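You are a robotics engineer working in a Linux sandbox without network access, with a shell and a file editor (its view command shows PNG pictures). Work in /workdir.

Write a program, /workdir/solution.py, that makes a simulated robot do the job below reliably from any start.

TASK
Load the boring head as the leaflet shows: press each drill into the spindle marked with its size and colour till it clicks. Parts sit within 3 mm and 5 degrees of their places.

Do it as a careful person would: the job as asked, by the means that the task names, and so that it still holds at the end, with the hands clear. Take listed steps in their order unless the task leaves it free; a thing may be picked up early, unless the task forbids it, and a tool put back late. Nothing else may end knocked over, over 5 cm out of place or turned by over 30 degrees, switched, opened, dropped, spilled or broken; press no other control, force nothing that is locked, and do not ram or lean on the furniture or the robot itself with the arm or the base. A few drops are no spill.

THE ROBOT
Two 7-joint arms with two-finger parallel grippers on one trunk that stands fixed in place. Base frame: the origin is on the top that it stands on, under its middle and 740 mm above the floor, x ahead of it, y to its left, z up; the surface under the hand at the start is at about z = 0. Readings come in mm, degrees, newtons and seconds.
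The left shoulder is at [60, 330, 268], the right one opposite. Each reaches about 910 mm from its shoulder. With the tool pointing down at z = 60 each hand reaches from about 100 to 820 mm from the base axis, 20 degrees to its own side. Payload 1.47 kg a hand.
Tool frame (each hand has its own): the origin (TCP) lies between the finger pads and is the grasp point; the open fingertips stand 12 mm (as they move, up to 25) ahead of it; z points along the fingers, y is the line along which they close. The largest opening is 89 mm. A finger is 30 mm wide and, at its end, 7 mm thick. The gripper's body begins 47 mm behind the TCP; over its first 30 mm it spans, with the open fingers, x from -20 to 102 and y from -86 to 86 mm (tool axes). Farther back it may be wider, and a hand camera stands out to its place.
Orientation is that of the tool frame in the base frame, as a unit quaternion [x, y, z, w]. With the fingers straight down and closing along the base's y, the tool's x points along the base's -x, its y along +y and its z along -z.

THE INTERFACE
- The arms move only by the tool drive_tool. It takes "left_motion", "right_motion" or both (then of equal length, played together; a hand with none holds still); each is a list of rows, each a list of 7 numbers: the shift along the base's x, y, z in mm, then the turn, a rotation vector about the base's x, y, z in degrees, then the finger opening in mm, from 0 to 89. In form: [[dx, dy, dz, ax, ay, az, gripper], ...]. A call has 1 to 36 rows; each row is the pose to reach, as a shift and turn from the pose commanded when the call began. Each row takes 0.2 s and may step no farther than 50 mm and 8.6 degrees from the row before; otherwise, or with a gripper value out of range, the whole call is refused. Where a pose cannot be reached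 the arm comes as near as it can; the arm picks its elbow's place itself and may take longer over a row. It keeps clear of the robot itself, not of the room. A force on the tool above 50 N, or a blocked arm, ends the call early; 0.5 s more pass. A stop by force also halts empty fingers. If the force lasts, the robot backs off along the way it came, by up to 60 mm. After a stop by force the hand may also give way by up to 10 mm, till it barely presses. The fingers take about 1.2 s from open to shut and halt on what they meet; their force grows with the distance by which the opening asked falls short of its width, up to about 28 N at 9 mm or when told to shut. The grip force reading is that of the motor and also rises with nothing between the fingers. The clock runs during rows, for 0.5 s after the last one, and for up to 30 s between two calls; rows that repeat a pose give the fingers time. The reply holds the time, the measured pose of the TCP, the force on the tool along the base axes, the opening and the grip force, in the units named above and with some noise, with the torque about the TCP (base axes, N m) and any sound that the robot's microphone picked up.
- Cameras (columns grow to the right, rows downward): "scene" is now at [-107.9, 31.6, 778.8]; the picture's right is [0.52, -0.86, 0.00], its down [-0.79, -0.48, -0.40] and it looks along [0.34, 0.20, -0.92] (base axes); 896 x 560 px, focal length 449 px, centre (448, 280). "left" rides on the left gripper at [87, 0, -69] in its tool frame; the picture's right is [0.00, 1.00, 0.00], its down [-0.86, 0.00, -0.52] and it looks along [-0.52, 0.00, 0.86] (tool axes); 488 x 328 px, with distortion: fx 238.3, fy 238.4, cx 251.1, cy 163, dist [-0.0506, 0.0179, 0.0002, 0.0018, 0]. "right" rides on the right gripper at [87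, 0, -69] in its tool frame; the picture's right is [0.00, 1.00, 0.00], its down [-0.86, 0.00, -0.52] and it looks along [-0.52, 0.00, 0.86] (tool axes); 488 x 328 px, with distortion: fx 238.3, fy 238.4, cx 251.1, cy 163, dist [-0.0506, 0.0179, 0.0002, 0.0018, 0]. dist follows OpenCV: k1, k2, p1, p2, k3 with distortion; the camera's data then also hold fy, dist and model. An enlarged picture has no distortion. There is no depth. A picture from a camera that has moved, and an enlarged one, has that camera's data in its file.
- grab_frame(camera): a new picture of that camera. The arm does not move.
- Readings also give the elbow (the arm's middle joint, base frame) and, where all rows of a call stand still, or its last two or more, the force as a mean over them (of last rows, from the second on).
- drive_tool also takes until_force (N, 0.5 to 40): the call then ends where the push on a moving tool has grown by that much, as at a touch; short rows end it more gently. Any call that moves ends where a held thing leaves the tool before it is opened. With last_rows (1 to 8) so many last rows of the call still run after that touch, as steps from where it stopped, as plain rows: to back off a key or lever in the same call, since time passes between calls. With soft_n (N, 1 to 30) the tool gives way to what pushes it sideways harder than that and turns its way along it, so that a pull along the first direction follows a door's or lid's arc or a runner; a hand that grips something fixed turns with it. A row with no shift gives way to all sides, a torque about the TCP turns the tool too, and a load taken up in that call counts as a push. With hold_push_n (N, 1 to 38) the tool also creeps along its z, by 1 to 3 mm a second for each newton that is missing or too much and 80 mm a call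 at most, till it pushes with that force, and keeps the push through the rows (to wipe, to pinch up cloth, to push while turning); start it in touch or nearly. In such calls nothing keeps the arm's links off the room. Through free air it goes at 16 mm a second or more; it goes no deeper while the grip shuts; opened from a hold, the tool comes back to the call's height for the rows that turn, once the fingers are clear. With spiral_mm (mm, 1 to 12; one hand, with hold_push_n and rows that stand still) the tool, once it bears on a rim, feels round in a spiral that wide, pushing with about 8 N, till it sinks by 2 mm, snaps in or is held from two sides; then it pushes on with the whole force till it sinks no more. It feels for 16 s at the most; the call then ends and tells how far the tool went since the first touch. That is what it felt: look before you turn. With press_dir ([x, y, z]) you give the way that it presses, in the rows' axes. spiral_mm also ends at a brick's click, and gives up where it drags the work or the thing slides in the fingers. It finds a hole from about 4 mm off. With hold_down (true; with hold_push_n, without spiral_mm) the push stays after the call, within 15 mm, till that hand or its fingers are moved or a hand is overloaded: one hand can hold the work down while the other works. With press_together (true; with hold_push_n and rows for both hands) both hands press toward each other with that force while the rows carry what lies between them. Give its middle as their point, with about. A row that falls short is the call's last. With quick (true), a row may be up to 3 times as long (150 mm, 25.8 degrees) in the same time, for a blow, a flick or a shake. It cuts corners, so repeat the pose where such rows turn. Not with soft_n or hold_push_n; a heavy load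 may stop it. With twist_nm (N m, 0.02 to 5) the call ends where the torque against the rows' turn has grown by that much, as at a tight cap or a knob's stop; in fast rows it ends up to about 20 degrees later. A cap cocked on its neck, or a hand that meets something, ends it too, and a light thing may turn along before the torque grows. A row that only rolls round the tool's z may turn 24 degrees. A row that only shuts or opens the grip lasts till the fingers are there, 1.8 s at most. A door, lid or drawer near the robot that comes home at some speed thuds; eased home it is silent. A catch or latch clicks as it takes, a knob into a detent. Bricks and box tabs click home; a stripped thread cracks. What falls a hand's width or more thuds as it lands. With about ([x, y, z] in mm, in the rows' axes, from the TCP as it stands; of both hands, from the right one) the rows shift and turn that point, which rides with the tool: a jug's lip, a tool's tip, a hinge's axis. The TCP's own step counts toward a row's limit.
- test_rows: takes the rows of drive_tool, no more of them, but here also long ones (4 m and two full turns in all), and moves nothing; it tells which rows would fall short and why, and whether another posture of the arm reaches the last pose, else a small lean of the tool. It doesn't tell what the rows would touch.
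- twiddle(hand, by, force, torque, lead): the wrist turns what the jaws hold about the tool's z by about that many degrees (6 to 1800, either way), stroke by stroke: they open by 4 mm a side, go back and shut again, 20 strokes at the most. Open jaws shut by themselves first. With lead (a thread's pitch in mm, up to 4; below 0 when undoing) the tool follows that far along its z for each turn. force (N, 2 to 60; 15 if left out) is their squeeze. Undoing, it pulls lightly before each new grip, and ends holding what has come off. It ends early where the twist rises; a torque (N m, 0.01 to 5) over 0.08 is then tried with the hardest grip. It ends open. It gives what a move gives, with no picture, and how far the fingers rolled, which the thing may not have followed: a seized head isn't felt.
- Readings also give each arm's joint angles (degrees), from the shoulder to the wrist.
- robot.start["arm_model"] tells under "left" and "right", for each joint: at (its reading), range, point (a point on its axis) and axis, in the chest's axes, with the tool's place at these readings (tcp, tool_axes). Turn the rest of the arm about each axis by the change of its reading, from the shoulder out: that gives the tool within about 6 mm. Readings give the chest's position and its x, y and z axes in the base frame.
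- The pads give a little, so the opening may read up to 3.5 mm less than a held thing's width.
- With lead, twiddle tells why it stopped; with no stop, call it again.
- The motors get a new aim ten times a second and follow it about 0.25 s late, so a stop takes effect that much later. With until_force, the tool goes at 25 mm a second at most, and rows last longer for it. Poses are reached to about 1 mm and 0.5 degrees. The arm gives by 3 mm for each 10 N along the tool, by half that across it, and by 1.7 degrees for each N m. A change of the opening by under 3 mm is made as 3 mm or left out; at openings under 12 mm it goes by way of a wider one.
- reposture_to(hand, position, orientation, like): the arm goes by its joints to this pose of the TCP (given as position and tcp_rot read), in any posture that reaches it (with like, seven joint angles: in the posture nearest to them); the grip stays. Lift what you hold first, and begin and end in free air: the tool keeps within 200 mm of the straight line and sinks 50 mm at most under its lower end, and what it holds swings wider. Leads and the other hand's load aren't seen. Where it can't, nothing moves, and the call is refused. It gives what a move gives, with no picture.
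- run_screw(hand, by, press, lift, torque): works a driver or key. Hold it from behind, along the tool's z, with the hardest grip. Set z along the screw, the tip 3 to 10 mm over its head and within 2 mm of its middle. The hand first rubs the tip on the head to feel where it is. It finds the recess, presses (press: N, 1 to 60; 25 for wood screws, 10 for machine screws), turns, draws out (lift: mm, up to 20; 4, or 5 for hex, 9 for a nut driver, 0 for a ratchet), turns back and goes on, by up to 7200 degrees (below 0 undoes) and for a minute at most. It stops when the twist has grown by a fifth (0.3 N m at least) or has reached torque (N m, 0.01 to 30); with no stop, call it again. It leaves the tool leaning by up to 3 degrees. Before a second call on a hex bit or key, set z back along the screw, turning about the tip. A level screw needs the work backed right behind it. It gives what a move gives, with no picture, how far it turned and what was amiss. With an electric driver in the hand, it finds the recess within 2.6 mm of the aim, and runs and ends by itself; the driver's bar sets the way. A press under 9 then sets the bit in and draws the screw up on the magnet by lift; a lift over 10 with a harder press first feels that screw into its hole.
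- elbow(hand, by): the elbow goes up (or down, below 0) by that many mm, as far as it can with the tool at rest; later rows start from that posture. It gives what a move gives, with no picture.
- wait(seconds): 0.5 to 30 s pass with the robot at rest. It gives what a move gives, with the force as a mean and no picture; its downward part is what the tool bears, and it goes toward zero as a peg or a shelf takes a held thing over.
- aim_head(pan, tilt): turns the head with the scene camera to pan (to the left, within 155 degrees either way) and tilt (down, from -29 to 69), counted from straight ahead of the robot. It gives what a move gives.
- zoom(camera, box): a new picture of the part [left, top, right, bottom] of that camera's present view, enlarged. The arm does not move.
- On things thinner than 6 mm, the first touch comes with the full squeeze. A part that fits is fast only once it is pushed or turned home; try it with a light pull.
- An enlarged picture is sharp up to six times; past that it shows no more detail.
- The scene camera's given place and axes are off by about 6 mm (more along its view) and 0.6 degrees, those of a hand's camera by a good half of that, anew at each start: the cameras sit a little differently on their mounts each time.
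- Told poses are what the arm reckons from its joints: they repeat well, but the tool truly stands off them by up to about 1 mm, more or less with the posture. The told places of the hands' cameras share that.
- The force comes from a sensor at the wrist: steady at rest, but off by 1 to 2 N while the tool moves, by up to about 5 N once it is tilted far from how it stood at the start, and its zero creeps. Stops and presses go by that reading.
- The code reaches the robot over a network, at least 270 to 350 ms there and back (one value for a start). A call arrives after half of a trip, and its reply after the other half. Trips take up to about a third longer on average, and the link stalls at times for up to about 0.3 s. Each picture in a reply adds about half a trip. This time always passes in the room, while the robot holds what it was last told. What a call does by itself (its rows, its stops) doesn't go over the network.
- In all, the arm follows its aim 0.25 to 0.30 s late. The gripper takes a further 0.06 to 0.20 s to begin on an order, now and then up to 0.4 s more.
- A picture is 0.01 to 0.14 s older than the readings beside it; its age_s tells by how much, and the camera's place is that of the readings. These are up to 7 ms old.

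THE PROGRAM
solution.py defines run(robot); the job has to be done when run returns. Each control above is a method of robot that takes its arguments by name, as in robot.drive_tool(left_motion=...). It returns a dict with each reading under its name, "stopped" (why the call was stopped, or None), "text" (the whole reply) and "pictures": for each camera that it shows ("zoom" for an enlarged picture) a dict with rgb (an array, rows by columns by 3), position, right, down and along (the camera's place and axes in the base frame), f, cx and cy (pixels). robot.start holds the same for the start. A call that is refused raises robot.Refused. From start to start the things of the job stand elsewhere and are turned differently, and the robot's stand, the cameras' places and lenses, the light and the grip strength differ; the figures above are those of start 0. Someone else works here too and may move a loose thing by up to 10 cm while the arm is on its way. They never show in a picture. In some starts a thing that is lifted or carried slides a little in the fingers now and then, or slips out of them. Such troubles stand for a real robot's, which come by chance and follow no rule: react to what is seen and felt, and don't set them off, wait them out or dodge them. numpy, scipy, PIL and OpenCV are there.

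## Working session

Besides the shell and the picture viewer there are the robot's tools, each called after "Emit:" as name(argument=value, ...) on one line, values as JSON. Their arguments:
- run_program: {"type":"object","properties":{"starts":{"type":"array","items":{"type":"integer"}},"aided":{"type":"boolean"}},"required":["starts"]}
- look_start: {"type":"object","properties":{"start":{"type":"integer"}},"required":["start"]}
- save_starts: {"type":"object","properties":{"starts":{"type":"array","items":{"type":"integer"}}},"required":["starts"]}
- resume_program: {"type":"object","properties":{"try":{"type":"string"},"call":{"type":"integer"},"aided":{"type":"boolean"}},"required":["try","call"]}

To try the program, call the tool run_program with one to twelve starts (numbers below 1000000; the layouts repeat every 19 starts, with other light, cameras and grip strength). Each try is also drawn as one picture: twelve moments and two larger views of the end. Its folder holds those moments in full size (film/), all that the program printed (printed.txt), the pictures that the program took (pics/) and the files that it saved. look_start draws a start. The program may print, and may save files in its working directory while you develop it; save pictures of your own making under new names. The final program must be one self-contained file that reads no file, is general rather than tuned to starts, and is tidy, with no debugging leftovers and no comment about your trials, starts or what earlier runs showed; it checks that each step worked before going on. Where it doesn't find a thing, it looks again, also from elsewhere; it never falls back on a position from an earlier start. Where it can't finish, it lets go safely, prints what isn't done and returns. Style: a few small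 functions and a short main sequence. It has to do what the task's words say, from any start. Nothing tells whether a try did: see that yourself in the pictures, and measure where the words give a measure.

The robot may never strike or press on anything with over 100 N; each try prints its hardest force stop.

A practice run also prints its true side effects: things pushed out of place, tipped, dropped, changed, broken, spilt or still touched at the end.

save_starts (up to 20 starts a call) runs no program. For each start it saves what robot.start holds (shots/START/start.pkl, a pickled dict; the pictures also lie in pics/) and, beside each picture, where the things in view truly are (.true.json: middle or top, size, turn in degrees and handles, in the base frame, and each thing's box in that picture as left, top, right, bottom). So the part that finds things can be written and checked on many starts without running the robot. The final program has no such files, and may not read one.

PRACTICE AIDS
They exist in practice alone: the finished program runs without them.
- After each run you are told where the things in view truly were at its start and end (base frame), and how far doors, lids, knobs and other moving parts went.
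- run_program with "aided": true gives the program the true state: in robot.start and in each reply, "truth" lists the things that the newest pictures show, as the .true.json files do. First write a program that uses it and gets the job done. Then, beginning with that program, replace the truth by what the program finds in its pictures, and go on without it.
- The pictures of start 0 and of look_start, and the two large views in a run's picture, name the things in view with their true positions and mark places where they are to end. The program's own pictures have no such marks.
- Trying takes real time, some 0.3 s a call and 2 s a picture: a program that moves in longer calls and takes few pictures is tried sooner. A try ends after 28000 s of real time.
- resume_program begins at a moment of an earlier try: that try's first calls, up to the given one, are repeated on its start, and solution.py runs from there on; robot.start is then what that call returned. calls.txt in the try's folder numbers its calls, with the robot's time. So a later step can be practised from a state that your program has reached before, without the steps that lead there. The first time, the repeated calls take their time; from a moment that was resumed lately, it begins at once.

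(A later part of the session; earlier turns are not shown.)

```bash
cd /workdir/dev && ls && wc -l *.py && cat mk.sh && cat ../runs/024_start103/printed.txt | tail -40
```

```text
a_geom.py
all.pkl
b_shapes.py
base.py
c_vision.py
cal.py
cal2.pkl
cal2.py
cal3.py
chk.py
d_arm.py
e_bench.py
ed.py
exp.py
f_task.py
gr.py
lg
lib.py
m0.png
m1.out
m1.png
m2.png
m3.png
mc.out
mc.py
mk.sh
mock.py
model.txt
mont.py
old19
old23
prep.py
rd.py
s.png
sheet.py
t1.py
t10.py
t11.py
t12.py
t13.py
t2.py
t3.pkl
t3.py
t4.py
t5.py
t6.py
t7.py
t8.py
t9.py
tu.py
vis.py
z_debug.py
   133 a_geom.py
   174 b_shapes.py
    78 base.py
   201 c_vision.py
    33 cal.py
    28 cal2.py
    39 cal3.py
    21 chk.py
   321 d_arm.py
   253 e_bench.py
     8 ed.py
    26 exp.py
   261 f_task.py
     9 gr.py
  1343 lib.py
    65 mc.py
    14 mock.py
    20 mont.py
    16 prep.py
    23 rd.py
     9 sheet.py
    17 t1.py
    27 t10.py
    15 t11.py
    13 t12.py
    24 t13.py
     7 t2.py
    34 t3.py
    16 t4.py
    16 t5.py
    28 t6.py
    16 t7.py
    12 t8.py
    16 t9.py
    12 tu.py
    31 vis.py
    23 z_debug.py
  3382 total
#!/bin/bash
cd /workdir/dev; cat [a-f]_*.py > lib.py
if [ "$1" = debug ]; then cat lib.py z_debug.py > ../solution.py; fi
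if [ "$1" = final ]; then grep -v '# DEBUG' lib.py > ../solution.py; fi
Spindle 4: the fingers found no room round the red 5 mm drill.
Spindle 4: the fingers found no room round the red 5 mm drill.
Spindle 4: the fingers found no room round the red 5 mm drill.
Spindle 4: the fingers found no room round the red 5 mm drill.
Spindle 4: the fingers found no room round the red 5 mm drill.
Spindle 4: the fingers found no room round the red 5 mm drill.
Spindle 4: the fingers found no room round the red 5 mm drill.
Spindle 4: the fingers found no room round the red 5 mm drill.
Spindle 4: the fingers found no room round the red 5 mm drill.
Spindle 4: the fingers found no room round the red 5 mm drill.
Not done: the red 5 mm drill is not home in spindle 4.
Not done: the black 5 mm drill is not home in spindle 3.
Not done: the red 15 mm borer is not home in spindle 6.
Not done: the black 35 mm borer is not home in spindle 7.
```

```bash
cd /workdir/dev && cat a_geom.py b_shapes.py d_arm.py
```

```text
"""Load the boring head: press each drill into its spindle, in the leaflet's order.

Things are found by fitting their outlines to the edges in pictures. A lying drill is
lifted by its shank with the right hand and handed to the left one, which takes it from
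the tip's side and presses it home. Units are mm, degrees and newtons; a pose is a 4 x 4
matrix in the base frame.
"""
import re
from collections import Counter, namedtuple
from dataclasses import dataclass
from functools import lru_cache
from itertools import chain, product

import cv2
import numpy as np
from numpy.linalg import inv, norm
from scipy.ndimage import map_coordinates
from scipy.optimize import least_squares
from scipy.spatial import cKDTree
from scipy.spatial.transform import Rotation

X, Y, Z = np.eye(3)
BASE = np.eye(4)


class Setback(Exception):
    """A step did not work; it may work after a new look."""


# ---------------------------------------------------------------- poses and solids

Solid = namedtuple("Solid", "pose half is_round")


def unit(vectors):
    return vectors / (norm(vectors, axis=-1, keepdims=True) + 1e-12)


def shift(x=0.0, y=0.0, z=0.0):
    pose = np.eye(4)
    pose[:3, 3] = x, y, z
    return pose


def turn(axis, degrees=1.0):
    pose = np.eye(4)
    pose[:3, :3] = cv2.Rodrigues(np.radians(degrees) * np.asarray(axis, float))[0]
    return pose


def frame(origin, z, x):
    """The pose at origin with that z axis, and its x axis as near to x as can be."""
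    z = unit(np.asarray(z, float))
    y = unit(np.cross(z, x))
    pose = shift(*origin)
    pose[:3, :3] = np.column_stack([np.cross(y, z), y, z])
    return pose


def heading(degrees):
    return turn(Z, degrees)[:3, 0]


def place(pose):
    return pose[:3, 3]


def axis(pose):
    return pose[:3, 2]


def apply(pose, points):
    return np.asarray(points, float) @ pose[:3, :3].T + place(pose)


def step_between(start, goal):
    """The shift and the rotation vector, in base axes, that lead from start to goal."""
    rotation = Rotation.from_matrix(goal[:3, :3] @ start[:3, :3].T)
    return np.r_[place(goal) - place(start), rotation.as_rotvec(degrees=True)]


def apart(a, b):
    return norm(place(a) - place(b))


def angle(a, b):
    return np.degrees(np.arccos(np.clip(unit(a) @ unit(b), -1, 1)))


def box(pose, xs, ys, zs, is_round=False):
    spans = np.array([xs, ys, zs], float)
    return Solid(pose @ shift(*spans.mean(1)), np.ptp(spans, axis=1) / 2, is_round)


def rod(pose, radius, low, high):
    return box(pose, (-radius, radius), (-radius, radius), (low, high), True)


def distances(points, solids):
    """How far each point is from the nearest solid; below zero inside one."""
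    nearest = np.full(len(points), 1000.0)
    for solid in solids:
        local = (points - place(solid.pose)) @ solid.pose[:3, :3]
        beyond = np.abs(local) - solid.half
        if solid.is_round:
            beyond = np.c_[np.hypot(local[:, 0], local[:, 1]) - solid.half[0], beyond[:, 2]]
        gap = norm(np.maximum(beyond, 0), axis=1) + np.minimum(beyond.max(1), 0)
        nearest = np.minimum(nearest, gap)
    return nearest


def hidden(eye, points, solids):
    """Which points have a solid between them and the eye."""
    covered = np.zeros(len(points), bool)
    for solid in solids:
        origin = apply(inv(solid.pose), eye)
        rays = (points - eye) @ solid.pose[:3, :3] + 1e-9
        walls = np.stack([(side * solid.half - origin) / rays for side in (-1, 1)])
        enter, leave = walls.min(0).max(1), walls.max(0).min(1)
        covered |= (enter < leave) & (enter > 0) & (enter < 1)
    return covered


def skin(solids, spacing):
    """Points all over the faces of the solids' boxes."""
    points = []
    for solid in solids:
        ticks = [np.linspace(-1, 1, int(np.ceil(2 * half / spacing)) + 1) for half in solid.half]
        grid = np.array(list(product(*ticks)))
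        points.append(apply(solid.pose, grid[np.abs(grid).max(1) == 1] * solid.half))
    return np.vstack(points)


# ---------------------------------------------------------------- the shapes of things

RED, BLACK, WOOD, WHITE = range(4)  # what lies on the inner side of an edge

# A drill's frame has its origin in the middle of the collar and z toward the tip.
SHANK_END, COLLAR, SHANK_RADIUS, COLLAR_RADIUS = -28.0, 10.0, 5.0, 10.0
BAND = (-5.0, 4.0)
Kind = namedtuple("Kind", "name colour stem stem_end cutter paint_end tip resting_pitch")
THICK = Kind("black 8 mm drill", BLACK, 3.5, 50.0, 4.0, 52.5, 57.0, 0)
THIN_RED = Kind("red 5 mm drill", RED, 2.15, 36.0, 2.5, 37.0, 41.0, 0)
THIN_BLACK = Kind("black 5 mm drill", BLACK, 2.15, 36.0, 2.5, 37.0, 41.0, 0)
CAM = Kind("red 15 mm borer", RED, 5.0, 36.0, 7.5, 46.0, 47.0, -4)
HINGE = Kind("black 35 mm borer", BLACK, 4.7, 40.0, 17.5, 50.0, 51.0, 8)
KINDS = (THICK, THIN_RED, THIN_BLACK, CAM, HINGE)

# The leaflet's steps: a spindle, counted from the left, and the drill that its mark asks for.
LEAFLET = ((0, THICK), (4, THICK), (1, THIN_RED), (3, THIN_RED), (2, THIN_BLACK), (5, CAM),
           (6, HINGE))
SPINDLES = np.array([[0, 96 - 32 * number, 90] for number in range(7)], float)
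CATCH = 5.5  # how far above its seat a drill rests till it is pressed home
BLOCK_HOLES = np.array([[27.5 if n % 2 else -27.5, 75 - 25 * n, 30] for n in range(7)])
LEAFLET_LEAN = 27
WORK_AREA = ((-80, 620), (-620, 620))

TABLE = box(BASE, (-2000, 2000), (-2000, 2000), (-200, 0))
TRUNK = [rod(BASE, 48, 0, 85), box(BASE, (-110, 74), (-29, 29), (80, 106)),
         box(shift(z=95) @ turn(Y, -11), (-20, 20), (-20, 20), (0, 600)),
         rod(shift(60, 330), 64, 0, 130), rod(shift(60, -330), 64, 0, 130),
         rod(shift(60, 330), 67, 130, 335), rod(shift(60, -330), 67, 130, 335)]


def head_solids(pose):
    bolts = [rod(pose @ shift(x, y), 5.5, 8, 12) for x in (-38, 38) for y in (-138, 138)]
    return bolts + [box(pose, (-50, 50), (-150, 150), (0, 8)),
                    box(pose, (-28, 28), (-120, 120), (0, 68)),
                    box(pose, (28, 54), (-16, 16), (0, 55)),
                    box(pose, (-12, 12), (-108, 108), (0, 90))]


def block_solids(pose):
    return [box(pose, (-52, 52), (-100, 100), (0, 30))]


def leaflet_solids(pose):
    return [box(pose @ turn(Y, LEAFLET_LEAN), (-7, 175), (-220, 220), (0, 320))]


def drill_solids(kind, pose):
    return [rod(pose, SHANK_RADIUS, SHANK_END, 0), rod(pose, COLLAR_RADIUS, -COLLAR, COLLAR),
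            rod(pose, kind.stem, 0, kind.stem_end), rod(pose, kind.cutter, kind.stem_end, kind.tip)]


def fingertips(opening):
    """How far the fingertips stand ahead of the TCP; they swing on 55 mm links."""
    return np.sqrt(55 ** 2 - (opening / 2 - 9) ** 2) - 29.9


def finger_solids(pose, opening):
    tip, face = fingertips(opening), opening / 2
    parts = ((15.5, 0, 7, tip - 40, tip), (10, 7, 14.3, tip - 40, tip - 7),
             (15, 3, 30, tip - 53, tip - 37), (15, 3, 47, tip - 75, tip - 52))
    return [box(pose, (-width, width), (side * (face + inner), side * (face + outer)), zs)
            for side in (-1, 1) for width, inner, outer, *zs in parts]


def palm_solids(pose):
    """The gripper's body, its plug and its camera."""
    return [box(pose, (-24, 32), (-53, 53), (-80, -47)), box(pose, (-38, 38), (-55, 55), (-200, -80)),
            box(pose, (-56, -38), (-20, 20), (-122, -78)), box(pose, (38, 110), (-16, 16), (-125, -62))]


@lru_cache(None)
def hand_points(opening, spacing):
    """Points all over the hand, in the tool's frame; spacing holds for the fingers' ends."""
    parts = finger_solids(BASE, opening) + palm_solids(BASE)
    return np.vstack([skin([part], spacing if place(part.pose)[2] > -13 else 16) for part in parts])


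# An outline has one row for each point of an edge: its place, the edge's direction, the
# direction out of the face that it bounds, and that face's colour.

def straight(start, end, outward, colour, count):
    start, end = np.array(start, float), np.array(end, float)
    return np.array([[*point, *unit(end - start), *outward, colour]
                     for point in np.linspace(start, end, count)])


def arc(centre, radius, angles, colour, outward=None):
    rays = np.c_[np.cos(angles), np.sin(angles), 0 * angles]
    return np.c_[centre + radius * rays, np.cross(Z, rays),
                 rays if outward is None else 0 * rays + outward, np.full(len(rays), colour)]


def circle(centre, radius, colour, count):
    return arc(centre, radius, np.linspace(0, 2 * np.pi, count, endpoint=False), colour)


def moved(pose, outline):
    rotation = pose[:3, :3].T
    return np.c_[apply(pose, outline[:, :3]), outline[:, 3:6] @ rotation,
                 outline[:, 6:9] @ rotation, outline[:, 9]]


def head_outline(eye):
    """The base plate, and each spindle's ring and mark in the colour of its drill."""
    parts = [straight([-46, 150 * side, 8], [46, 150 * side, 8], side * Y, BLACK, 10) for side in (-1, 1)]
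    side = np.sign(eye[0])
    parts.append(straight([50 * side, -145, 2], [50 * side, 145, 2], side * X, BLACK, 16))
    for number, kind in LEAFLET:
        y = SPINDLES[number, 1]
        near = np.arctan2(eye[1] - y, eye[0]) + np.linspace(-1.3, 1.3, 5)
        parts.append(arc([0, y, 69], 13, near, kind.colour))
        if eye[0] < -0.3 * eye[2]:
            parts.append(moved(frame([-28.5, y, 48], -X, Z), circle(0, 11, kind.colour, 4)))
    return np.vstack(parts)


def bore_outline(eye):
    return np.vstack([circle(top - 2.5 * Z, 5.2, BLACK, 20) for top in SPINDLES])


def block_outline(eye):
    sides = []
    for outward, depth, width in ((X, 52, 95), (-X, 52, 95), (Y, 100, 47), (-Y, 100, 47)):
        middle = outward * depth + Z * (0 if eye @ outward > depth else 30)
        across = np.cross(Z, outward) * width
        sides.append(straight(middle - across, middle + across, outward, WOOD, width // 4))
    return np.vstack(sides + [circle(hole, 5.5, BLACK, 8) for hole in BLOCK_HOLES])


def leaflet_outline(eye):
    sides = [straight([0, 210 * side, 8], [0, 210 * side, 290], side * Y, WHITE, 12) for side in (-1, 1)]
    ends = [straight([0, -200, z], [0, 200, z], way * Z, WHITE, 16) for z, way in ((0, -1), (297, 1))]
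    return moved(turn(Y, LEAFLET_LEAN), np.vstack(sides + ends))


def flanks(eye, radius, low, high, colour, count):
    """The two lines that bound a cylinder round the z axis, as seen from the eye."""
    facing = np.degrees(np.arctan2(eye[1], eye[0]))
    spread = np.degrees(np.arccos(min(1, radius / norm(eye[:2]))))
    return np.vstack([straight(out * radius + low * Z, out * radius + high * Z, out, colour, count)
                      for out in (heading(facing - spread), heading(facing + spread))])


def drill_outline(kind, eye):
    """The edges of the painted parts that the drill's own wider parts leave in view."""
    front = np.arctan2(eye[1], eye[0]) + np.linspace(-1.1, 1.1, 11)
    slant = eye[2] / (norm(eye[:2]) + 1)
    low = COLLAR + 2 + max(0, -slant) * np.sqrt(COLLAR_RADIUS ** 2 - kind.stem ** 2)
    high = kind.stem_end - 1.5 - max(0, slant) * np.sqrt(kind.cutter ** 2 - kind.stem ** 2)
    parts = [arc(BAND[0] * Z, COLLAR_RADIUS, front, kind.colour, -Z),
             arc(BAND[1] * Z, COLLAR_RADIUS, front, kind.colour, Z),
             flanks(eye, COLLAR_RADIUS, BAND[0] + 1.5, BAND[1] - 1.5, kind.colour, 5),
             flanks(eye, kind.stem, min(low, high), high, kind.colour, 11)]
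    if kind is not HINGE:
        return np.vstack(parts + [arc(kind.paint_end * Z, 0.85 * kind.stem, front, kind.colour, Z)])
    if eye[2] - kind.tip > 0.5 * norm(eye[:2]):
        return np.vstack(parts + [circle(49.5 * Z, 9.5, kind.colour, 19)])
    for z, way, angles in ((kind.stem_end + 1, -1, np.delete(front, [4, 5, 6])), (kind.paint_end, 1, front)):
        face_shows = way * eye[2] > way * z
        parts.append(arc(z * Z, 0.83 * kind.cutter, angles + np.pi * face_shows, kind.colour, way * Z))
    return np.vstack(parts)


def finger_outline(eye):
    """The wide open fingers, in the tool's frame, as the hand's own camera sees them."""
    edges = [straight([-15.05, 44.55, -20], [-15.05, 44.55, 6], -X, BLACK, 16),
             straight([-11, 44.55, 10.2], [11, 44.55, 10.2], Z, BLACK, 16),
             straight([15.6, 47.5, 9], [15.6, 50.5, 9], Z, BLACK, 8),
             straight([15.6, 51.45, -4], [15.6, 51.45, 7], Y, BLACK, 8),
             straight([7.7, 58.25, -22], [7.7, 58.25, -1], Y, BLACK, 16)]
    return np.vstack([moved(np.diag([1, side, 1, 1]), np.vstack(edges)) for side in (-1, 1)])


# ---------------------------------------------------------------- moving

class Chain:
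    """The kinematics of one arm."""

    def __init__(self, start, side):
        model, chest = start["arm_model"][side], np.array(start["chest position"])
        self.rest, self.limits = np.array(model["at"]), np.array(model["range"])
        self.limits += np.outer([5, 25, 5, 5, 8, 6, 12], [1, -1])
        self.points, self.axes = np.array(model["point"]) + chest, unit(np.array(model["axis"]))
        self.tool = frame(chest + model["tcp"], model["tool_axes"][2], model["tool_axes"][0])

    def forward(self, joints):
        """The tool's pose, and a point on each joint's axis with its direction."""
        pose, points, axes = BASE, [], []
        for point, direction, change in zip(self.points, self.axes, joints - self.rest):
            points.append(apply(pose, point))
            axes.append(pose[:3, :3] @ direction)
            swing = turn(direction, change)
            swing[:3, 3] = point - swing[:3, :3] @ point
            pose = pose @ swing
        return pose @ self.tool, np.array(points), np.array(axes)

    def solve(self, goal, seed):
        """Joint angles near the seed that reach the goal, or None.

        The elbow keeps its swing, unless the wrist is turned over: then the forearm keeps its roll.
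        """
        joints = np.array(seed, float)
        for _ in range(25):
            pose, points, axes = self.forward(joints)
            error = step_between(pose, goal) / np.repeat([5.0, 1.0], 3)
            if np.abs(error).max() < 0.1:
                joints[6] = (joints[6] + 180) % 360 - 180
                return joints if abs(joints[6]) < self.limits[6, 1] else None
            rates = np.vstack([np.radians(np.cross(axes, place(pose) - points)).T / 5, axes.T])
            rates[:, 4 if turned_over(seed) else 2] = 0
            change = rates.T @ np.linalg.solve(rates @ rates.T + 1e-3 * np.eye(6), error)
            joints += change * min(1, 40 / np.abs(change[:6]).max())
            joints[:6] = np.clip(joints[:6], *self.limits[:6].T)
        return None

    def postures(self, goal, turn_over):
        """Postures with the elbow up that reach the goal; near the shoulder the wrist has to turn over."""
        wrist = place(goal) - 240 * axis(goal) - self.points[0]
        facing = np.degrees(np.arctan2(wrist[1], wrist[0])) * self.axes[0, 2]
        usual = [(-20, swing, 130, 0, 70) for swing in (0, -25, 25)]
        turned = [(-30, -30, 135, 160, -60), (-30, -40, 135, 152, -60), (25, 40, 90, 160, -70)]
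        for angles in turned if turn_over else usual:
            seed = np.array([facing - angles[1], *angles, 0])
            pose, _, axes = self.forward(seed)
            seed[6] = step_between(pose, goal)[3:] @ axes[6]
            joints = self.solve(goal, seed)
            if joints is not None and turned_over(joints) == turn_over and abs(joints[2]) < 110:
                yield joints

    def links(self, joints):
        """Points along the middle of the arm, from below the elbow to the gripper's body."""
        pose, points, _ = self.forward(joints)
        return np.vstack([0.2 * points[1] + 0.8 * points[3], np.linspace(points[3], points[5], 7),
                          apply(pose, np.outer([-235, -170], Z))])


def clearance(pose, opening, solids, spacing=20):
    """How far the hand at that pose keeps from the solids."""
    return distances(apply(pose, hand_points(opening, spacing)), solids).min()


def turned_over(joints):
    return abs(joints[4]) > 130


def folded(joints):
    """The posture, facing the same way, with the hand drawn in high above the table."""
    wrist = [160 * np.sign(joints[4]), -85] if turned_over(joints) else [0, 97]
    return np.array([joints[0] + 0.7 * joints[2], -48, 0, 131, *wrist, joints[6]])


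def straightened(joints):
    """The folded posture with a straight wrist, in which the wrist can turn over."""
    return folded(joints) * [1, 1, 1, 1, 1, 0, 1]


def effort(start, end):
    """About how far the arm has to swing between two postures."""
    return np.abs((end - start) * [3, 3, 2, 2, 1.5, 1.5, 0.7]).max()


class Arm:
    """One arm with its gripper and its camera."""

    LINK_RADIUS = 60
    PARKED = np.array([12.0, -71, -24, 149, -23, 80, 0])

    def __init__(self, robot, side):
        self.robot, self.side, self.reply = robot, side, robot.start
        self.chain = Chain(robot.start, side)
        self.mount = inv(self.pose) @ camera_pose(robot.start["pictures"][side])
        self.correction = BASE
        self.opening = 89.0
        self.load = None  # the drill in the hand, with its pose in the tool's frame
        self.load_width = 0
        self.aim = self.pose  # the pose that rows count from
        self.trail = []  # the postures that it came by
        self.heard_click = False
        self.other = None

    @property
    def pose(self):
        rotation = Rotation.from_quat(self.reply[self.side + "_tcp_rot"]).as_rotvec(degrees=True)
        return shift(*self.reply[self.side + "_position"]) @ turn(rotation)

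    @property
    def joints(self):
        return np.array(self.reply[self.side + "_joint angles"])

    @property
    def width(self):
        return self.reply[self.side + "_grip_width"]

    @property
    def force(self):
        return np.array(self.reply[self.side + "_ft_force"])

    def solids(self):
        reach = (-0.8 * self.LINK_RADIUS, 0.8 * self.LINK_RADIUS)
        links = [box(shift(*point), reach, reach, reach) for point in self.chain.links(self.joints)]
        return finger_solids(self.pose, self.width) + palm_solids(self.pose) + links

    def rows(self, goal, stride=15, rest=1):
        step = step_between(self.aim, goal)
        count = int(np.clip(np.ceil(max(norm(step[:3]) / stride, norm(step[3:]) / 7)), 1, 36 - rest))
        rows = [[*(step * min(1, row / count)).tolist(), float(self.opening)]
                for row in range(1, count + rest + 1)]
        return {self.side + "_motion": rows}

    def arrive(self, goal):
        """Keep track of the pose that the arm is told to hold; True if that is the goal."""
        there = self.reply["stopped"] is None and "out of reach" not in self.reply["text"]
        self.aim = goal if there else self.pose
        if self.load and "left the tool" in self.reply["text"]:
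            raise Setback(f"the {self.load.kind.name} slipped out of the {self.side} hand")
        return there

    def line(self, goal, stride=15, rest=1, **options):
        """Go straight toward the goal; True if nothing stopped the hand."""
        self.reply = self.robot.drive_tool(**self.rows(goal, stride, rest), **options)
        self.heard_click |= bool(re.search(r"heard:.*(snap|click)", self.reply["text"]))
        trace(self, dict(options, err=round(apart(self.pose, goal), 1)))  # DEBUG
        return self.arrive(self.pose if "hold_push_n" in options else goal)

    def move(self, goal, force=12):
        """Go slowly and straight to the goal; nothing may be in the way."""
        if not self.line(goal, 5, until_force=force) or apart(self.pose, goal) > 3:
            raise Setback(f"the {self.side} hand was stopped on its way")

    def grip(self, opening):
        if opening != self.opening:
            self.opening = min(89, opening)
            self.line(self.aim, rest=0)

    def held(self):
        """The drill in the hand, with its pose in the base frame."""
        if abs(self.width - self.load_width) > 2:
            raise Setback(f"the {self.load.kind.name} slipped in the {self.side} hand")
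        return Drill(self.load.kind, self.pose @ self.load.pose)

    def note(self, drill):
        """Remember how the drill sits in the hand."""
        self.load, self.load_width = Drill(drill.kind, inv(self.pose) @ drill.pose), self.width

    def release(self):
        self.load = None
        self.grip(self.width + 12)

    def turn_to(self, goal):
        return norm(step_between(self.pose, goal)[3:])

    def room(self, joints, solids):
        """The least distance of the hand, its load and the forearm from the solids."""
        points = hand_points(10 * int(np.ceil(self.width / 10)), 20)
        if self.load:
            points = np.vstack([points, skin(self.load.solids(), 20)])
        hand = distances(apply(self.chain.forward(joints)[0], points), solids).min()
        return min(hand, distances(self.chain.links(joints), solids).min() - self.LINK_RADIUS)

    def way_is_clear(self, start, end, solids):
        """Whether the even swing of all joints keeps off the solids and near the straight line."""
        path = np.linspace(start, end, 3 + int(effort(start, end) / 7))
        places = np.array([place(self.chain.forward(joints)[0]) for joints in path])
        chord = np.linspace(places[0], places[-1], 30)
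        stray = norm(places[:, None] - chord, axis=2).min(1).max()
        if stray > 150 or places[:, 2].min() < chord[:, 2].min() - 35:
            return False
        margin = min(25, self.room(start, solids) - 3, self.room(end, solids) - 3)
        return all(self.room(joints, solids) > margin for joints in path[1:-1])

    def route(self, end, solids):
        """Postures that lead clear of the solids to the end posture, or None."""
        def lifted(joints):
            return self.chain.solve(shift(z=110) @ self.chain.forward(joints)[0], joints)

        start = self.joints
        via = folded if turned_over(start) == turned_over(end) else straightened
        stops = [lifted(start), folded(start), *np.linspace(via(start), via(end), 4), folded(end), lifted(end), end]
        stops, route = [stop for stop in stops if stop is not None], [start]
        while stops:
            ahead = next((n for n in reversed(range(len(stops)))
                          if self.way_is_clear(route[-1], stops[n], solids)), None)
            if ahead is None:
                return None
            route.append(stops[ahead])
            stops = stops[ahead + 1:]
        return route[1:]

    def swing_to(self, end, solids):
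        """Go round the solids and the robot to the posture; False if there is no way."""
        route = self.route(end, [TABLE, *TRUNK, *solids, *self.other.solids()])
        there = bool(route) and all(map(self.take_posture, route))
        if there: log("    go", self.side, self.reply["time"], place(self.pose), len(route), self.joints.round().astype(int))  # DEBUG
        return there

    def ends(self, goal, solids, then=None, turn_over=False, margin=15):
        """Postures at the goal that keep off the solids and leave `then` in reach, the nearest first."""
        ends = [end for end in self.chain.postures(goal, turn_over)
                if self.room(end, [TABLE, *TRUNK, *solids]) > margin
                and (then is None or self.chain.solve(then, end) is not None)]
        return sorted(ends, key=lambda end: effort(self.joints, end) + abs(end[4]) / 2)

    def travel(self, goal, solids, **wishes):
        """Go to the goal in one of those postures; False if there is no way."""
        ends = self.ends(goal, solids + self.other.solids(), **wishes)
        return any(self.swing_to(end, solids) for end in ends)

    def come_over(self, goal, solids, turn_over, heights=(150, 110, 80)):
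        """Go to a place from which the goal lies straight ahead and in reach; False if there is none."""
        if not any(self.travel(goal @ shift(z=-height), solids, then=goal, turn_over=turn_over, margin=8)
                   for height in heights):
            return False
        verdict = self.robot.test_rows(**self.rows(goal))["text"]
        if "every row is in reach" not in verdict: log("  TEST", verdict[:400])  # DEBUG
        return "every row is in reach" in verdict

    def take_posture(self, joints):
        """Swing to the posture, in shorter swings if a long one is refused; True once it is there."""
        goal, start = self.chain.forward(joints)[0], self.joints
        try:
            self.reply = self.robot.reposture_to(
                hand=self.side, position=place(goal).tolist(), like=joints.tolist(),
                orientation=Rotation.from_matrix(goal[:3, :3]).as_quat().tolist())
        except self.robot.Refused:
            log("  REFUSED", self.side, self.joints.round(), joints.round(), place(goal).round())  # DEBUG
            return (effort(start, joints) > 70 and self.take_posture((start + joints) / 2)
                    and effort(self.joints, joints) < 0.8 * effort(start, joints) and self.take_posture(joints))
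        trace(self, dict(off=np.abs(self.joints - joints).max().round()))  # DEBUG
        self.trail.append(start)
        return self.arrive(goal)

    def park(self, solids):
        """Go to the arm's own side; where no way leads there, first go back the way it came."""
        way_back = self.trail[-12:]
        while effort(self.joints, self.PARKED) > 25 and not self.swing_to(self.PARKED, solids):
            log("  BACKTRACK", self.side)  # DEBUG
            if not (way_back and self.take_posture(way_back.pop())):
                raise Setback(f"the {self.side} arm found no way to the side")

    def calibrate(self):
        """Find how the camera truly sits, from where it sees the open fingers."""
        self.grip(89)
        for _ in range(4):
            views = [self.photo(apply(self.pose, [0, 48 * side, -5]), 30, blockers=[]) for side in (-1, 1)]
            seen = fit(finger_outline, self.pose, views, [4, 4, 4, 0.4, 0.4, 0.4], (9, 5, 3, 1.5, 0.8, 0.4))
            if min(support(finger_outline, seen, view, [], 0.15)[0] for view in views) > 0.7:
                self.correction = inv(views[0].pose) @ self.pose @ inv(seen) @ views[0].pose
                return
            log("recalibrate", self.side)  # DEBUG
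            self.line(shift(15, 0, 10) @ self.pose @ turn(Y, -10), rest=2)

    def viewpoints(self, target, slanted):
        """Poses from which the hand's camera looks down at the target, the handiest first."""
        for distance, lean in product((230, 300), (-5, 10) if slanted else (20, 0, 45)):
            hands = [frame([0, 0, 0], -Z, heading(yaw)) @ turn(Y, lean) for yaw in range(0, 360, 30)]
            for hand in sorted(hands, key=self.turn_to):
                yield shift(*(target - apply(hand @ self.mount, distance * Z))) @ hand

    def look(self, points, radius, solids, screens, slanted):
        """Two views of the points, past the screens, from places side by side; none if there is no way."""
        self.grip(89)
        target = points.mean(0)
        for turn_over, pose in product((False, True), self.viewpoints(target, slanted)):
            first, second = pose @ shift(y=-45), pose @ shift(y=45)
            if any(hidden(place(hand @ self.mount), points, TRUNK + screens).mean() > 0.3
                   or clearance(hand, 90, solids) < 15 or clearance(hand, 90, TRUNK + self.other.solids()) < 30
                   for hand in (first, pose, second)):
                continue
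            if self.travel(first, solids, then=second, turn_over=turn_over):
                view = self.photo(target, radius)
                self.line(second, until_force=12)
                if apart(self.pose, first) > 45:
                    return [view, self.photo(target, radius)]
        return []

    def photo(self, target, radius, blockers=None):
        """An enlarged view of what lies within the radius of the target."""
        picture = enlarge(self.robot, self.side, self.pose @ self.mount @ self.correction, target, radius)
        if blockers is None:
            blockers = [*TRUNK, *finger_solids(self.pose, self.width), *self.other.solids()]
        return View(picture, self.correction, blockers)


def enlarge(robot, camera, pose, target, radius):
    lens = robot.start["pictures"][camera]
    size = np.array(lens["rgb"].shape[1::-1])
    *across, depth = apply(inv(pose), target)
    scale = lens["f"] / max(depth, 20)
    half = size * min(0.5, radius * scale / size[1])
    middle = np.clip(np.array(across) * scale + [lens["cx"], lens["cy"]], half, size - half)
    corners = [int(round(value)) for value in (*(middle - half), *(middle + half))]
    return robot.zoom(camera=camera, box=corners)["pictures"]["zoom"]
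```

```bash
cd /workdir/dev && cat e_bench.py
```

```text
# ---------------------------------------------------------------- knowing where things are

OVERLOOKS = ((200, -330), (380, -80), (130, -30), (380, 250), (170, 470), (100, 170), (30, -170), (60, -500),
             (420, -420))


class Bench:
    """The two arms, and what they have found on the table."""

    def __init__(self, robot):
        self.robot = robot
        self.left, self.right = Arm(robot, "left"), Arm(robot, "right")
        self.left.other, self.right.other = self.right, self.left
        self.head = self.block = self.leaflet = None
        self.loose = []  # drills on the table or in the block
        self.inserted = {}  # drills in the head, by spindle
        self.marks = None  # where the table is not bare
        self.tried = []  # the poses of earlier grips
        self.correction = BASE  # of the scene camera's given pose

    def supports(self):
        things = ((head_solids, self.head), (block_solids, self.block))
        return [solid for shape, pose in things if pose is not None for solid in shape(pose)]

    def screen(self):
        return [] if self.leaflet is None else leaflet_solids(self.leaflet)

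    def walls(self):
        """The edges of the bench that the head is bolted to; till it is found, the arms keep close."""
        far, left = (570, 670) if self.head is None else place(self.head)[:2] + [400, 530]
        whole = (-2000, 2000)
        return [box(BASE, (far, 2000), whole, whole), box(BASE, whole, (left, 2000), whole)]

    def solids(self, without=None):
        drills = [drill.solids() for drill in (*self.loose, *self.inserted.values()) if drill is not without]
        return [*self.walls(), *self.supports(), *self.screen(), *chain(*drills)]

    def holes(self):
        """Where a loose drill may stand: in the block, or in a spindle, home or on its catch."""
        free = apply(self.head, np.delete(SPINDLES, list(self.inserted), axis=0))
        return np.vstack([apply(self.block, BLOCK_HOLES), free, free + CATCH * Z])

    def missing(self):
        found = Counter(drill.kind for drill in (*self.loose, *self.inserted.values()))
        return Counter(kind for _, kind in LEAFLET) - found

    def look(self, points, radius, arm, slanted=False):
        """Two views of the points by that arm's camera, or else by the other's."""
        for arm in (arm, arm.other):
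            arm.other.park(self.solids())
            views = arm.look(points, radius, self.solids(), self.supports() + self.screen(), slanted)
            for view in views:
                view.blockers += self.screen()
            if views:
                return views
        return []

    def survey(self):
        """Find the leaflet, the head, the block and all loose drills anew."""
        scene = self.look_round()
        for arm in (self.left, self.right):
            if arm.correction is BASE:
                arm.calibrate()
        block = find_standing(block_outline, scene, range(-90, 90, 6), 8, 8)
        if self.block is None or block is None or norm(step_between(self.block, block)[[0, 1, 5]]) > 2:
            self.block = on_table(block)
            self.locate_head(scene)
            self.locate_block(scene)
            if block is not None:
                self.align(scene, place(block) - place(self.block))
            scene = self.look_round()
        self.take_stock(scene)
        self.marks = table_marks(scene, self.loose)

    def look_round(self):
        """Find the leaflet with the scene camera; that camera's view of the table before it."""
        for arm in (self.left, self.right):
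            arm.park(self.solids())
        for pan in (0, 20, -20):
            self.robot.aim_head(pan=pan, tilt=60)
            whole = View(self.robot.grab_frame(camera="scene")["pictures"]["scene"], self.correction, TRUNK)
            leaflet = on_table(find_standing(leaflet_outline, whole, range(-60, 61, 3), 12, 12))
            if leaflet is not None:
                self.leaflet = fit(leaflet_outline, leaflet, [whole], [10, 10, 0, 0, 0, 3], (10, 5, 3))
                log("leaflet", apply(self.leaflet, 93.5 * X), yaw(self.leaflet), support(leaflet_outline, self.leaflet, whole, [], 3))  # DEBUG
                break
        picture = enlarge(self.robot, "scene", whole.pose, [250, 20, 0], 300)
        return View(picture, self.correction, TRUNK + self.screen())

    def align(self, scene, offset):
        """Find how the scene camera truly sits, from where it sees the head and the block."""
        def landmarks(eye):
            things = ((head_outline, self.head), (block_outline, self.block))
            return np.vstack([moved(pose, shape(apply(inv(pose), eye))) for shape, pose in things])

        seen = fit(landmarks, shift(*offset), [scene], [10, 10, 10, 0.7, 0.7, 0.7], (6, 3, 2))
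        self.correction = self.correction @ inv(seen @ scene.pose) @ scene.pose

    def overviews(self, scene):
        """The scene camera's view, then wide views by the hands' cameras from one place after another."""
        yield [scene]
        for x, y in OVERLOOKS:
            views = self.look(np.array([[x, y, 110]]), 300, self.left if y > 100 else self.right)
            if views:
                yield views

    def locate_head(self, scene):
        """Find the head, and measure its bores with the hand that is to fill them."""
        if self.head is not None:
            return
        for wide, *_ in self.overviews(scene):
            self.head = on_table(find_standing(head_outline, wide, range(-30, 31, 3), 5, 3.5))
            views = [] if self.head is None else self.look(apply(self.head, SPINDLES + 5 * Z), 125, self.left)
            if views:
                rough = fit(head_outline, self.head, views, [10, 10, 0, 0, 0, 2], (14, 7, 3))
                self.head = fit(bore_outline, rough, views, [5, 5, 0.5, 0, 0, 1], (4, 2, 1))
                log("head", place(self.head), yaw(self.head), [support(bore_outline, self.head, v, [], 0.7) for v in views])  # DEBUG
                if min(support(bore_outline, self.head, view, [], 0.7)[0] for view in views) > 0.9:
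                    return
        self.head = self.block = None
        raise Setback("the boring head was not found")

    def locate_block(self, scene):
        for wide, *_ in self.overviews(scene):
            self.block = on_table(find_standing(block_outline, wide, range(-90, 90, 6), 8, 8))
            views = [] if self.block is None else self.look(apply(self.block, BLOCK_HOLES + 5 * Z), 125, self.right)
            if views:
                self.block = fit(block_outline, self.block, views, [10, 10, 0, 0, 0, 3], (16, 8, 4, 2, 1))
                log("block", place(self.block), yaw(self.block), [support(block_outline, self.block, v, [], 1.5) for v in views])  # DEBUG
                if min(support(block_outline, self.block, view, [], 1.5)[0] for view in views) > 0.55:
                    return
        self.block = None
        raise Setback("the drill block was not found")

    def take_stock(self, scene):
        """Look closely at whatever newly seems a drill in the overviews, till none is missing."""
        known, self.loose = self.loose, []
        spots = grid(*WORK_AREA, 3)
        spots = spots[distances(spots, self.walls()) > 60]
        for views in self.overviews(scene):
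            sightings = find_drills(views, spots, self.holes(), self.supports(), 1.2, 0.55)
            log("wide", [(d.kind.name[:9], round(d.score, 2), place(d.pose).round().tolist()) for d in sightings])  # DEBUG
            self.loose += [drill for drill in known if any(map(drill.matches, sightings))
                           and not any(map(drill.clashes, self.loose))]
            for sighting in sightings:
                if self.missing() and not any(map(sighting.clashes, [*self.loose, *self.inserted.values()])):
                    self.inspect(sighting)
            if not self.missing():
                return

    def inspect(self, sighting):
        """Add the drills that a close look at the sighting's place shows whole."""
        points = sighting.spine() + 12 * Z
        views = self.look(points, 90, self.left if points[0, 1] > 220 else self.right, bool(sighting.stance))
        spots = grid((-150, 150), (-150, 150), 2.5) + points.mean(0) * [1, 1, 0]
        for drill in find_drills(views, spots, self.holes(), self.supports(), 0.6, 0.7):
            log("  seen", drill.kind.name, round(drill.score, 2), drill.spine().mean(0), axis(drill.pose), all(view.frames(drill.spine()).all() for view in views))  # DEBUG
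            rivals = list(filter(drill.clashes, self.loose))
            if (all(view.frames(drill.spine()).all() for view in views)
                    and all(drill.score > rival.score for rival in rivals)
                    and not any(map(drill.clashes, self.inserted.values()))):
                self.loose = [other for other in self.loose if other not in rivals] + [drill]

    def bare_places(self):
        """Bare places in the right hand's easy reach: the roomy ones first, and of those the handiest."""
        places = grid((150, 480), (-420, 160), 30)
        places = places[np.abs(norm(places - [60, -330, 0], axis=1) - 430) < 150]
        room = np.min([self.marks.query(places)[0] + 10, distances(places, self.solids()),
                       distances(places + 100 * Z, TRUNK + self.screen()) - 60], axis=0)
        order = np.lexsort([norm(places - [340, -150, 0], axis=1), -np.minimum(room, 65)])
        return places[order[:np.sum(room > 30)]]


def on_table(pose):
    return None if pose is None else shift(z=-place(pose)[2]) @ pose


def table_marks(view, drills):
    """The places where the view shows anything but bare table or those drills."""
    spots = grid(*WORK_AREA, 3)
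    light = np.array([view.read(WHITE, spots + 3 * way) for way in (X, -X, Y, -Y)])
    marks = spots[(np.ptp(light, axis=0) > 0.22 * light.max(0)) | ~view.shows(spots)]
    return cKDTree(marks[distances(marks, [solid for drill in drills for solid in drill.solids()]) > 25])


# ---------------------------------------------------------------- choosing a grip

Grip = namedtuple("Grip", "pose width opening")


def grips_across(drill, along, width, pitches=(0, 20, -20, 35, -35, 50, -50), rolls=(0, 12, -12, 20, -20), yaw=0):
    """Grips from above on a lying drill's point at `along`, each with how awkward it is."""
    contact, floor = apply(drill.pose, along * Z), place(drill.pose)[2] - COLLAR_RADIUS - 1
    asides = (0, -4, 4, -8, 8) if yaw else (0, -8, 8, -12, 12)
    for flip, aside, pitch, roll, gap in product((0, 180), asides, pitches, rolls, (12, 6)):
        opening = min(89, width + gap)
        pose = (frame(contact, -Z, axis(drill.pose)) @ turn(Z, yaw + flip) @ turn(X, roll) @ turn(Y, pitch)
                @ shift(aside, 0, 6 - fingertips(width)))
        lowest = min(apply(pose, hand_points(size, 20))[:, 2].min() for size in (width, opening))
        rise = max(0, floor + 2 - lowest)
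        pose = shift(z=rise) @ pose
        if rise < 2 and clearance(pose, width + 3, drill.solids(), 4) > (-3 if yaw else 1):
            yield Grip(pose, width, opening), (abs(pitch) + abs(roll) + abs(aside)) / 20 + rise / 2 + (gap < 9)


def shank_grips(drill):
    """Grips from which the other hand can take the drill over."""
    return grips_across(drill, SHANK_END + 8.5, 2 * SHANK_RADIUS, pitches=(0,), rolls=(0, 12, -12))


def side_grips(drill):
    """Grips by the shank, the collar or the cutter."""
    yield from grips_across(drill, SHANK_END + 8.5, 2 * SHANK_RADIUS)
    yield from grips_across(drill, 0, 2 * COLLAR_RADIUS)
    for grip, cost in grips_across(drill, drill.kind.tip - 7, 2 * drill.kind.cutter):
        yield grip, cost + 1


def lengthwise_grips(drill):
    """Grips with a finger on each end."""
    tip = drill.kind.tip
    return grips_across(drill, (tip + SHANK_END) / 2, tip - SHANK_END, pitches=(0, 20, -20), rolls=(0,), yaw=90)


def end_grip(drill, camera_side, end=1):
    """The grip from the tip's side (end -1: the shank's), on the collar or on a head that is wider."""
    kind, by_head = drill.kind, end * drill.kind.cutter > COLLAR_RADIUS
    width, reach = (2 * kind.cutter, kind.stem_end - 10) if by_head else (2 * COLLAR_RADIUS, -4)
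    origin = apply(drill.pose, end * (reach + fingertips(width)) * Z)
    return Grip(frame(origin, -end * axis(drill.pose), camera_side), width, width + 16)


def top_grips(drill, leans=(0,)):
    """Grips on a standing drill from all sides, the hand leaning toward its camera."""
    for yaw, lean in product(range(-270, 90, 30), leans):
        grip = end_grip(drill, heading(yaw), drill.stance)
        pivot = shift(z=fingertips(grip.width) - 6)
        pose = shift(z=lean / 10) @ grip.pose @ pivot @ turn(Y, -lean) @ inv(pivot)
        yield grip._replace(pose=pose), abs(yaw + 90) / 180 + lean / 30


def ranked(grips, solids, least):
    """Those of the grips that keep at least that far from the solids, the best first."""
    rated = []
    for grip, cost in grips:
        near = [solid for solid in TRUNK + solids if distances(place(grip.pose)[None], [solid]) < 200]
        room = min(clearance(grip.pose, size, near, 4) for size in (grip.opening, grip.width))
        wrist_room = distances(apply(grip.pose, np.outer([-60, -100, -150, -200], Z)), TRUNK).min()
        if room > least:
            rated.append((cost - min(room, 4) - min(wrist_room, 72), grip))
    return [grip for _, grip in sorted(rated, key=lambda pair: pair[0])]
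```

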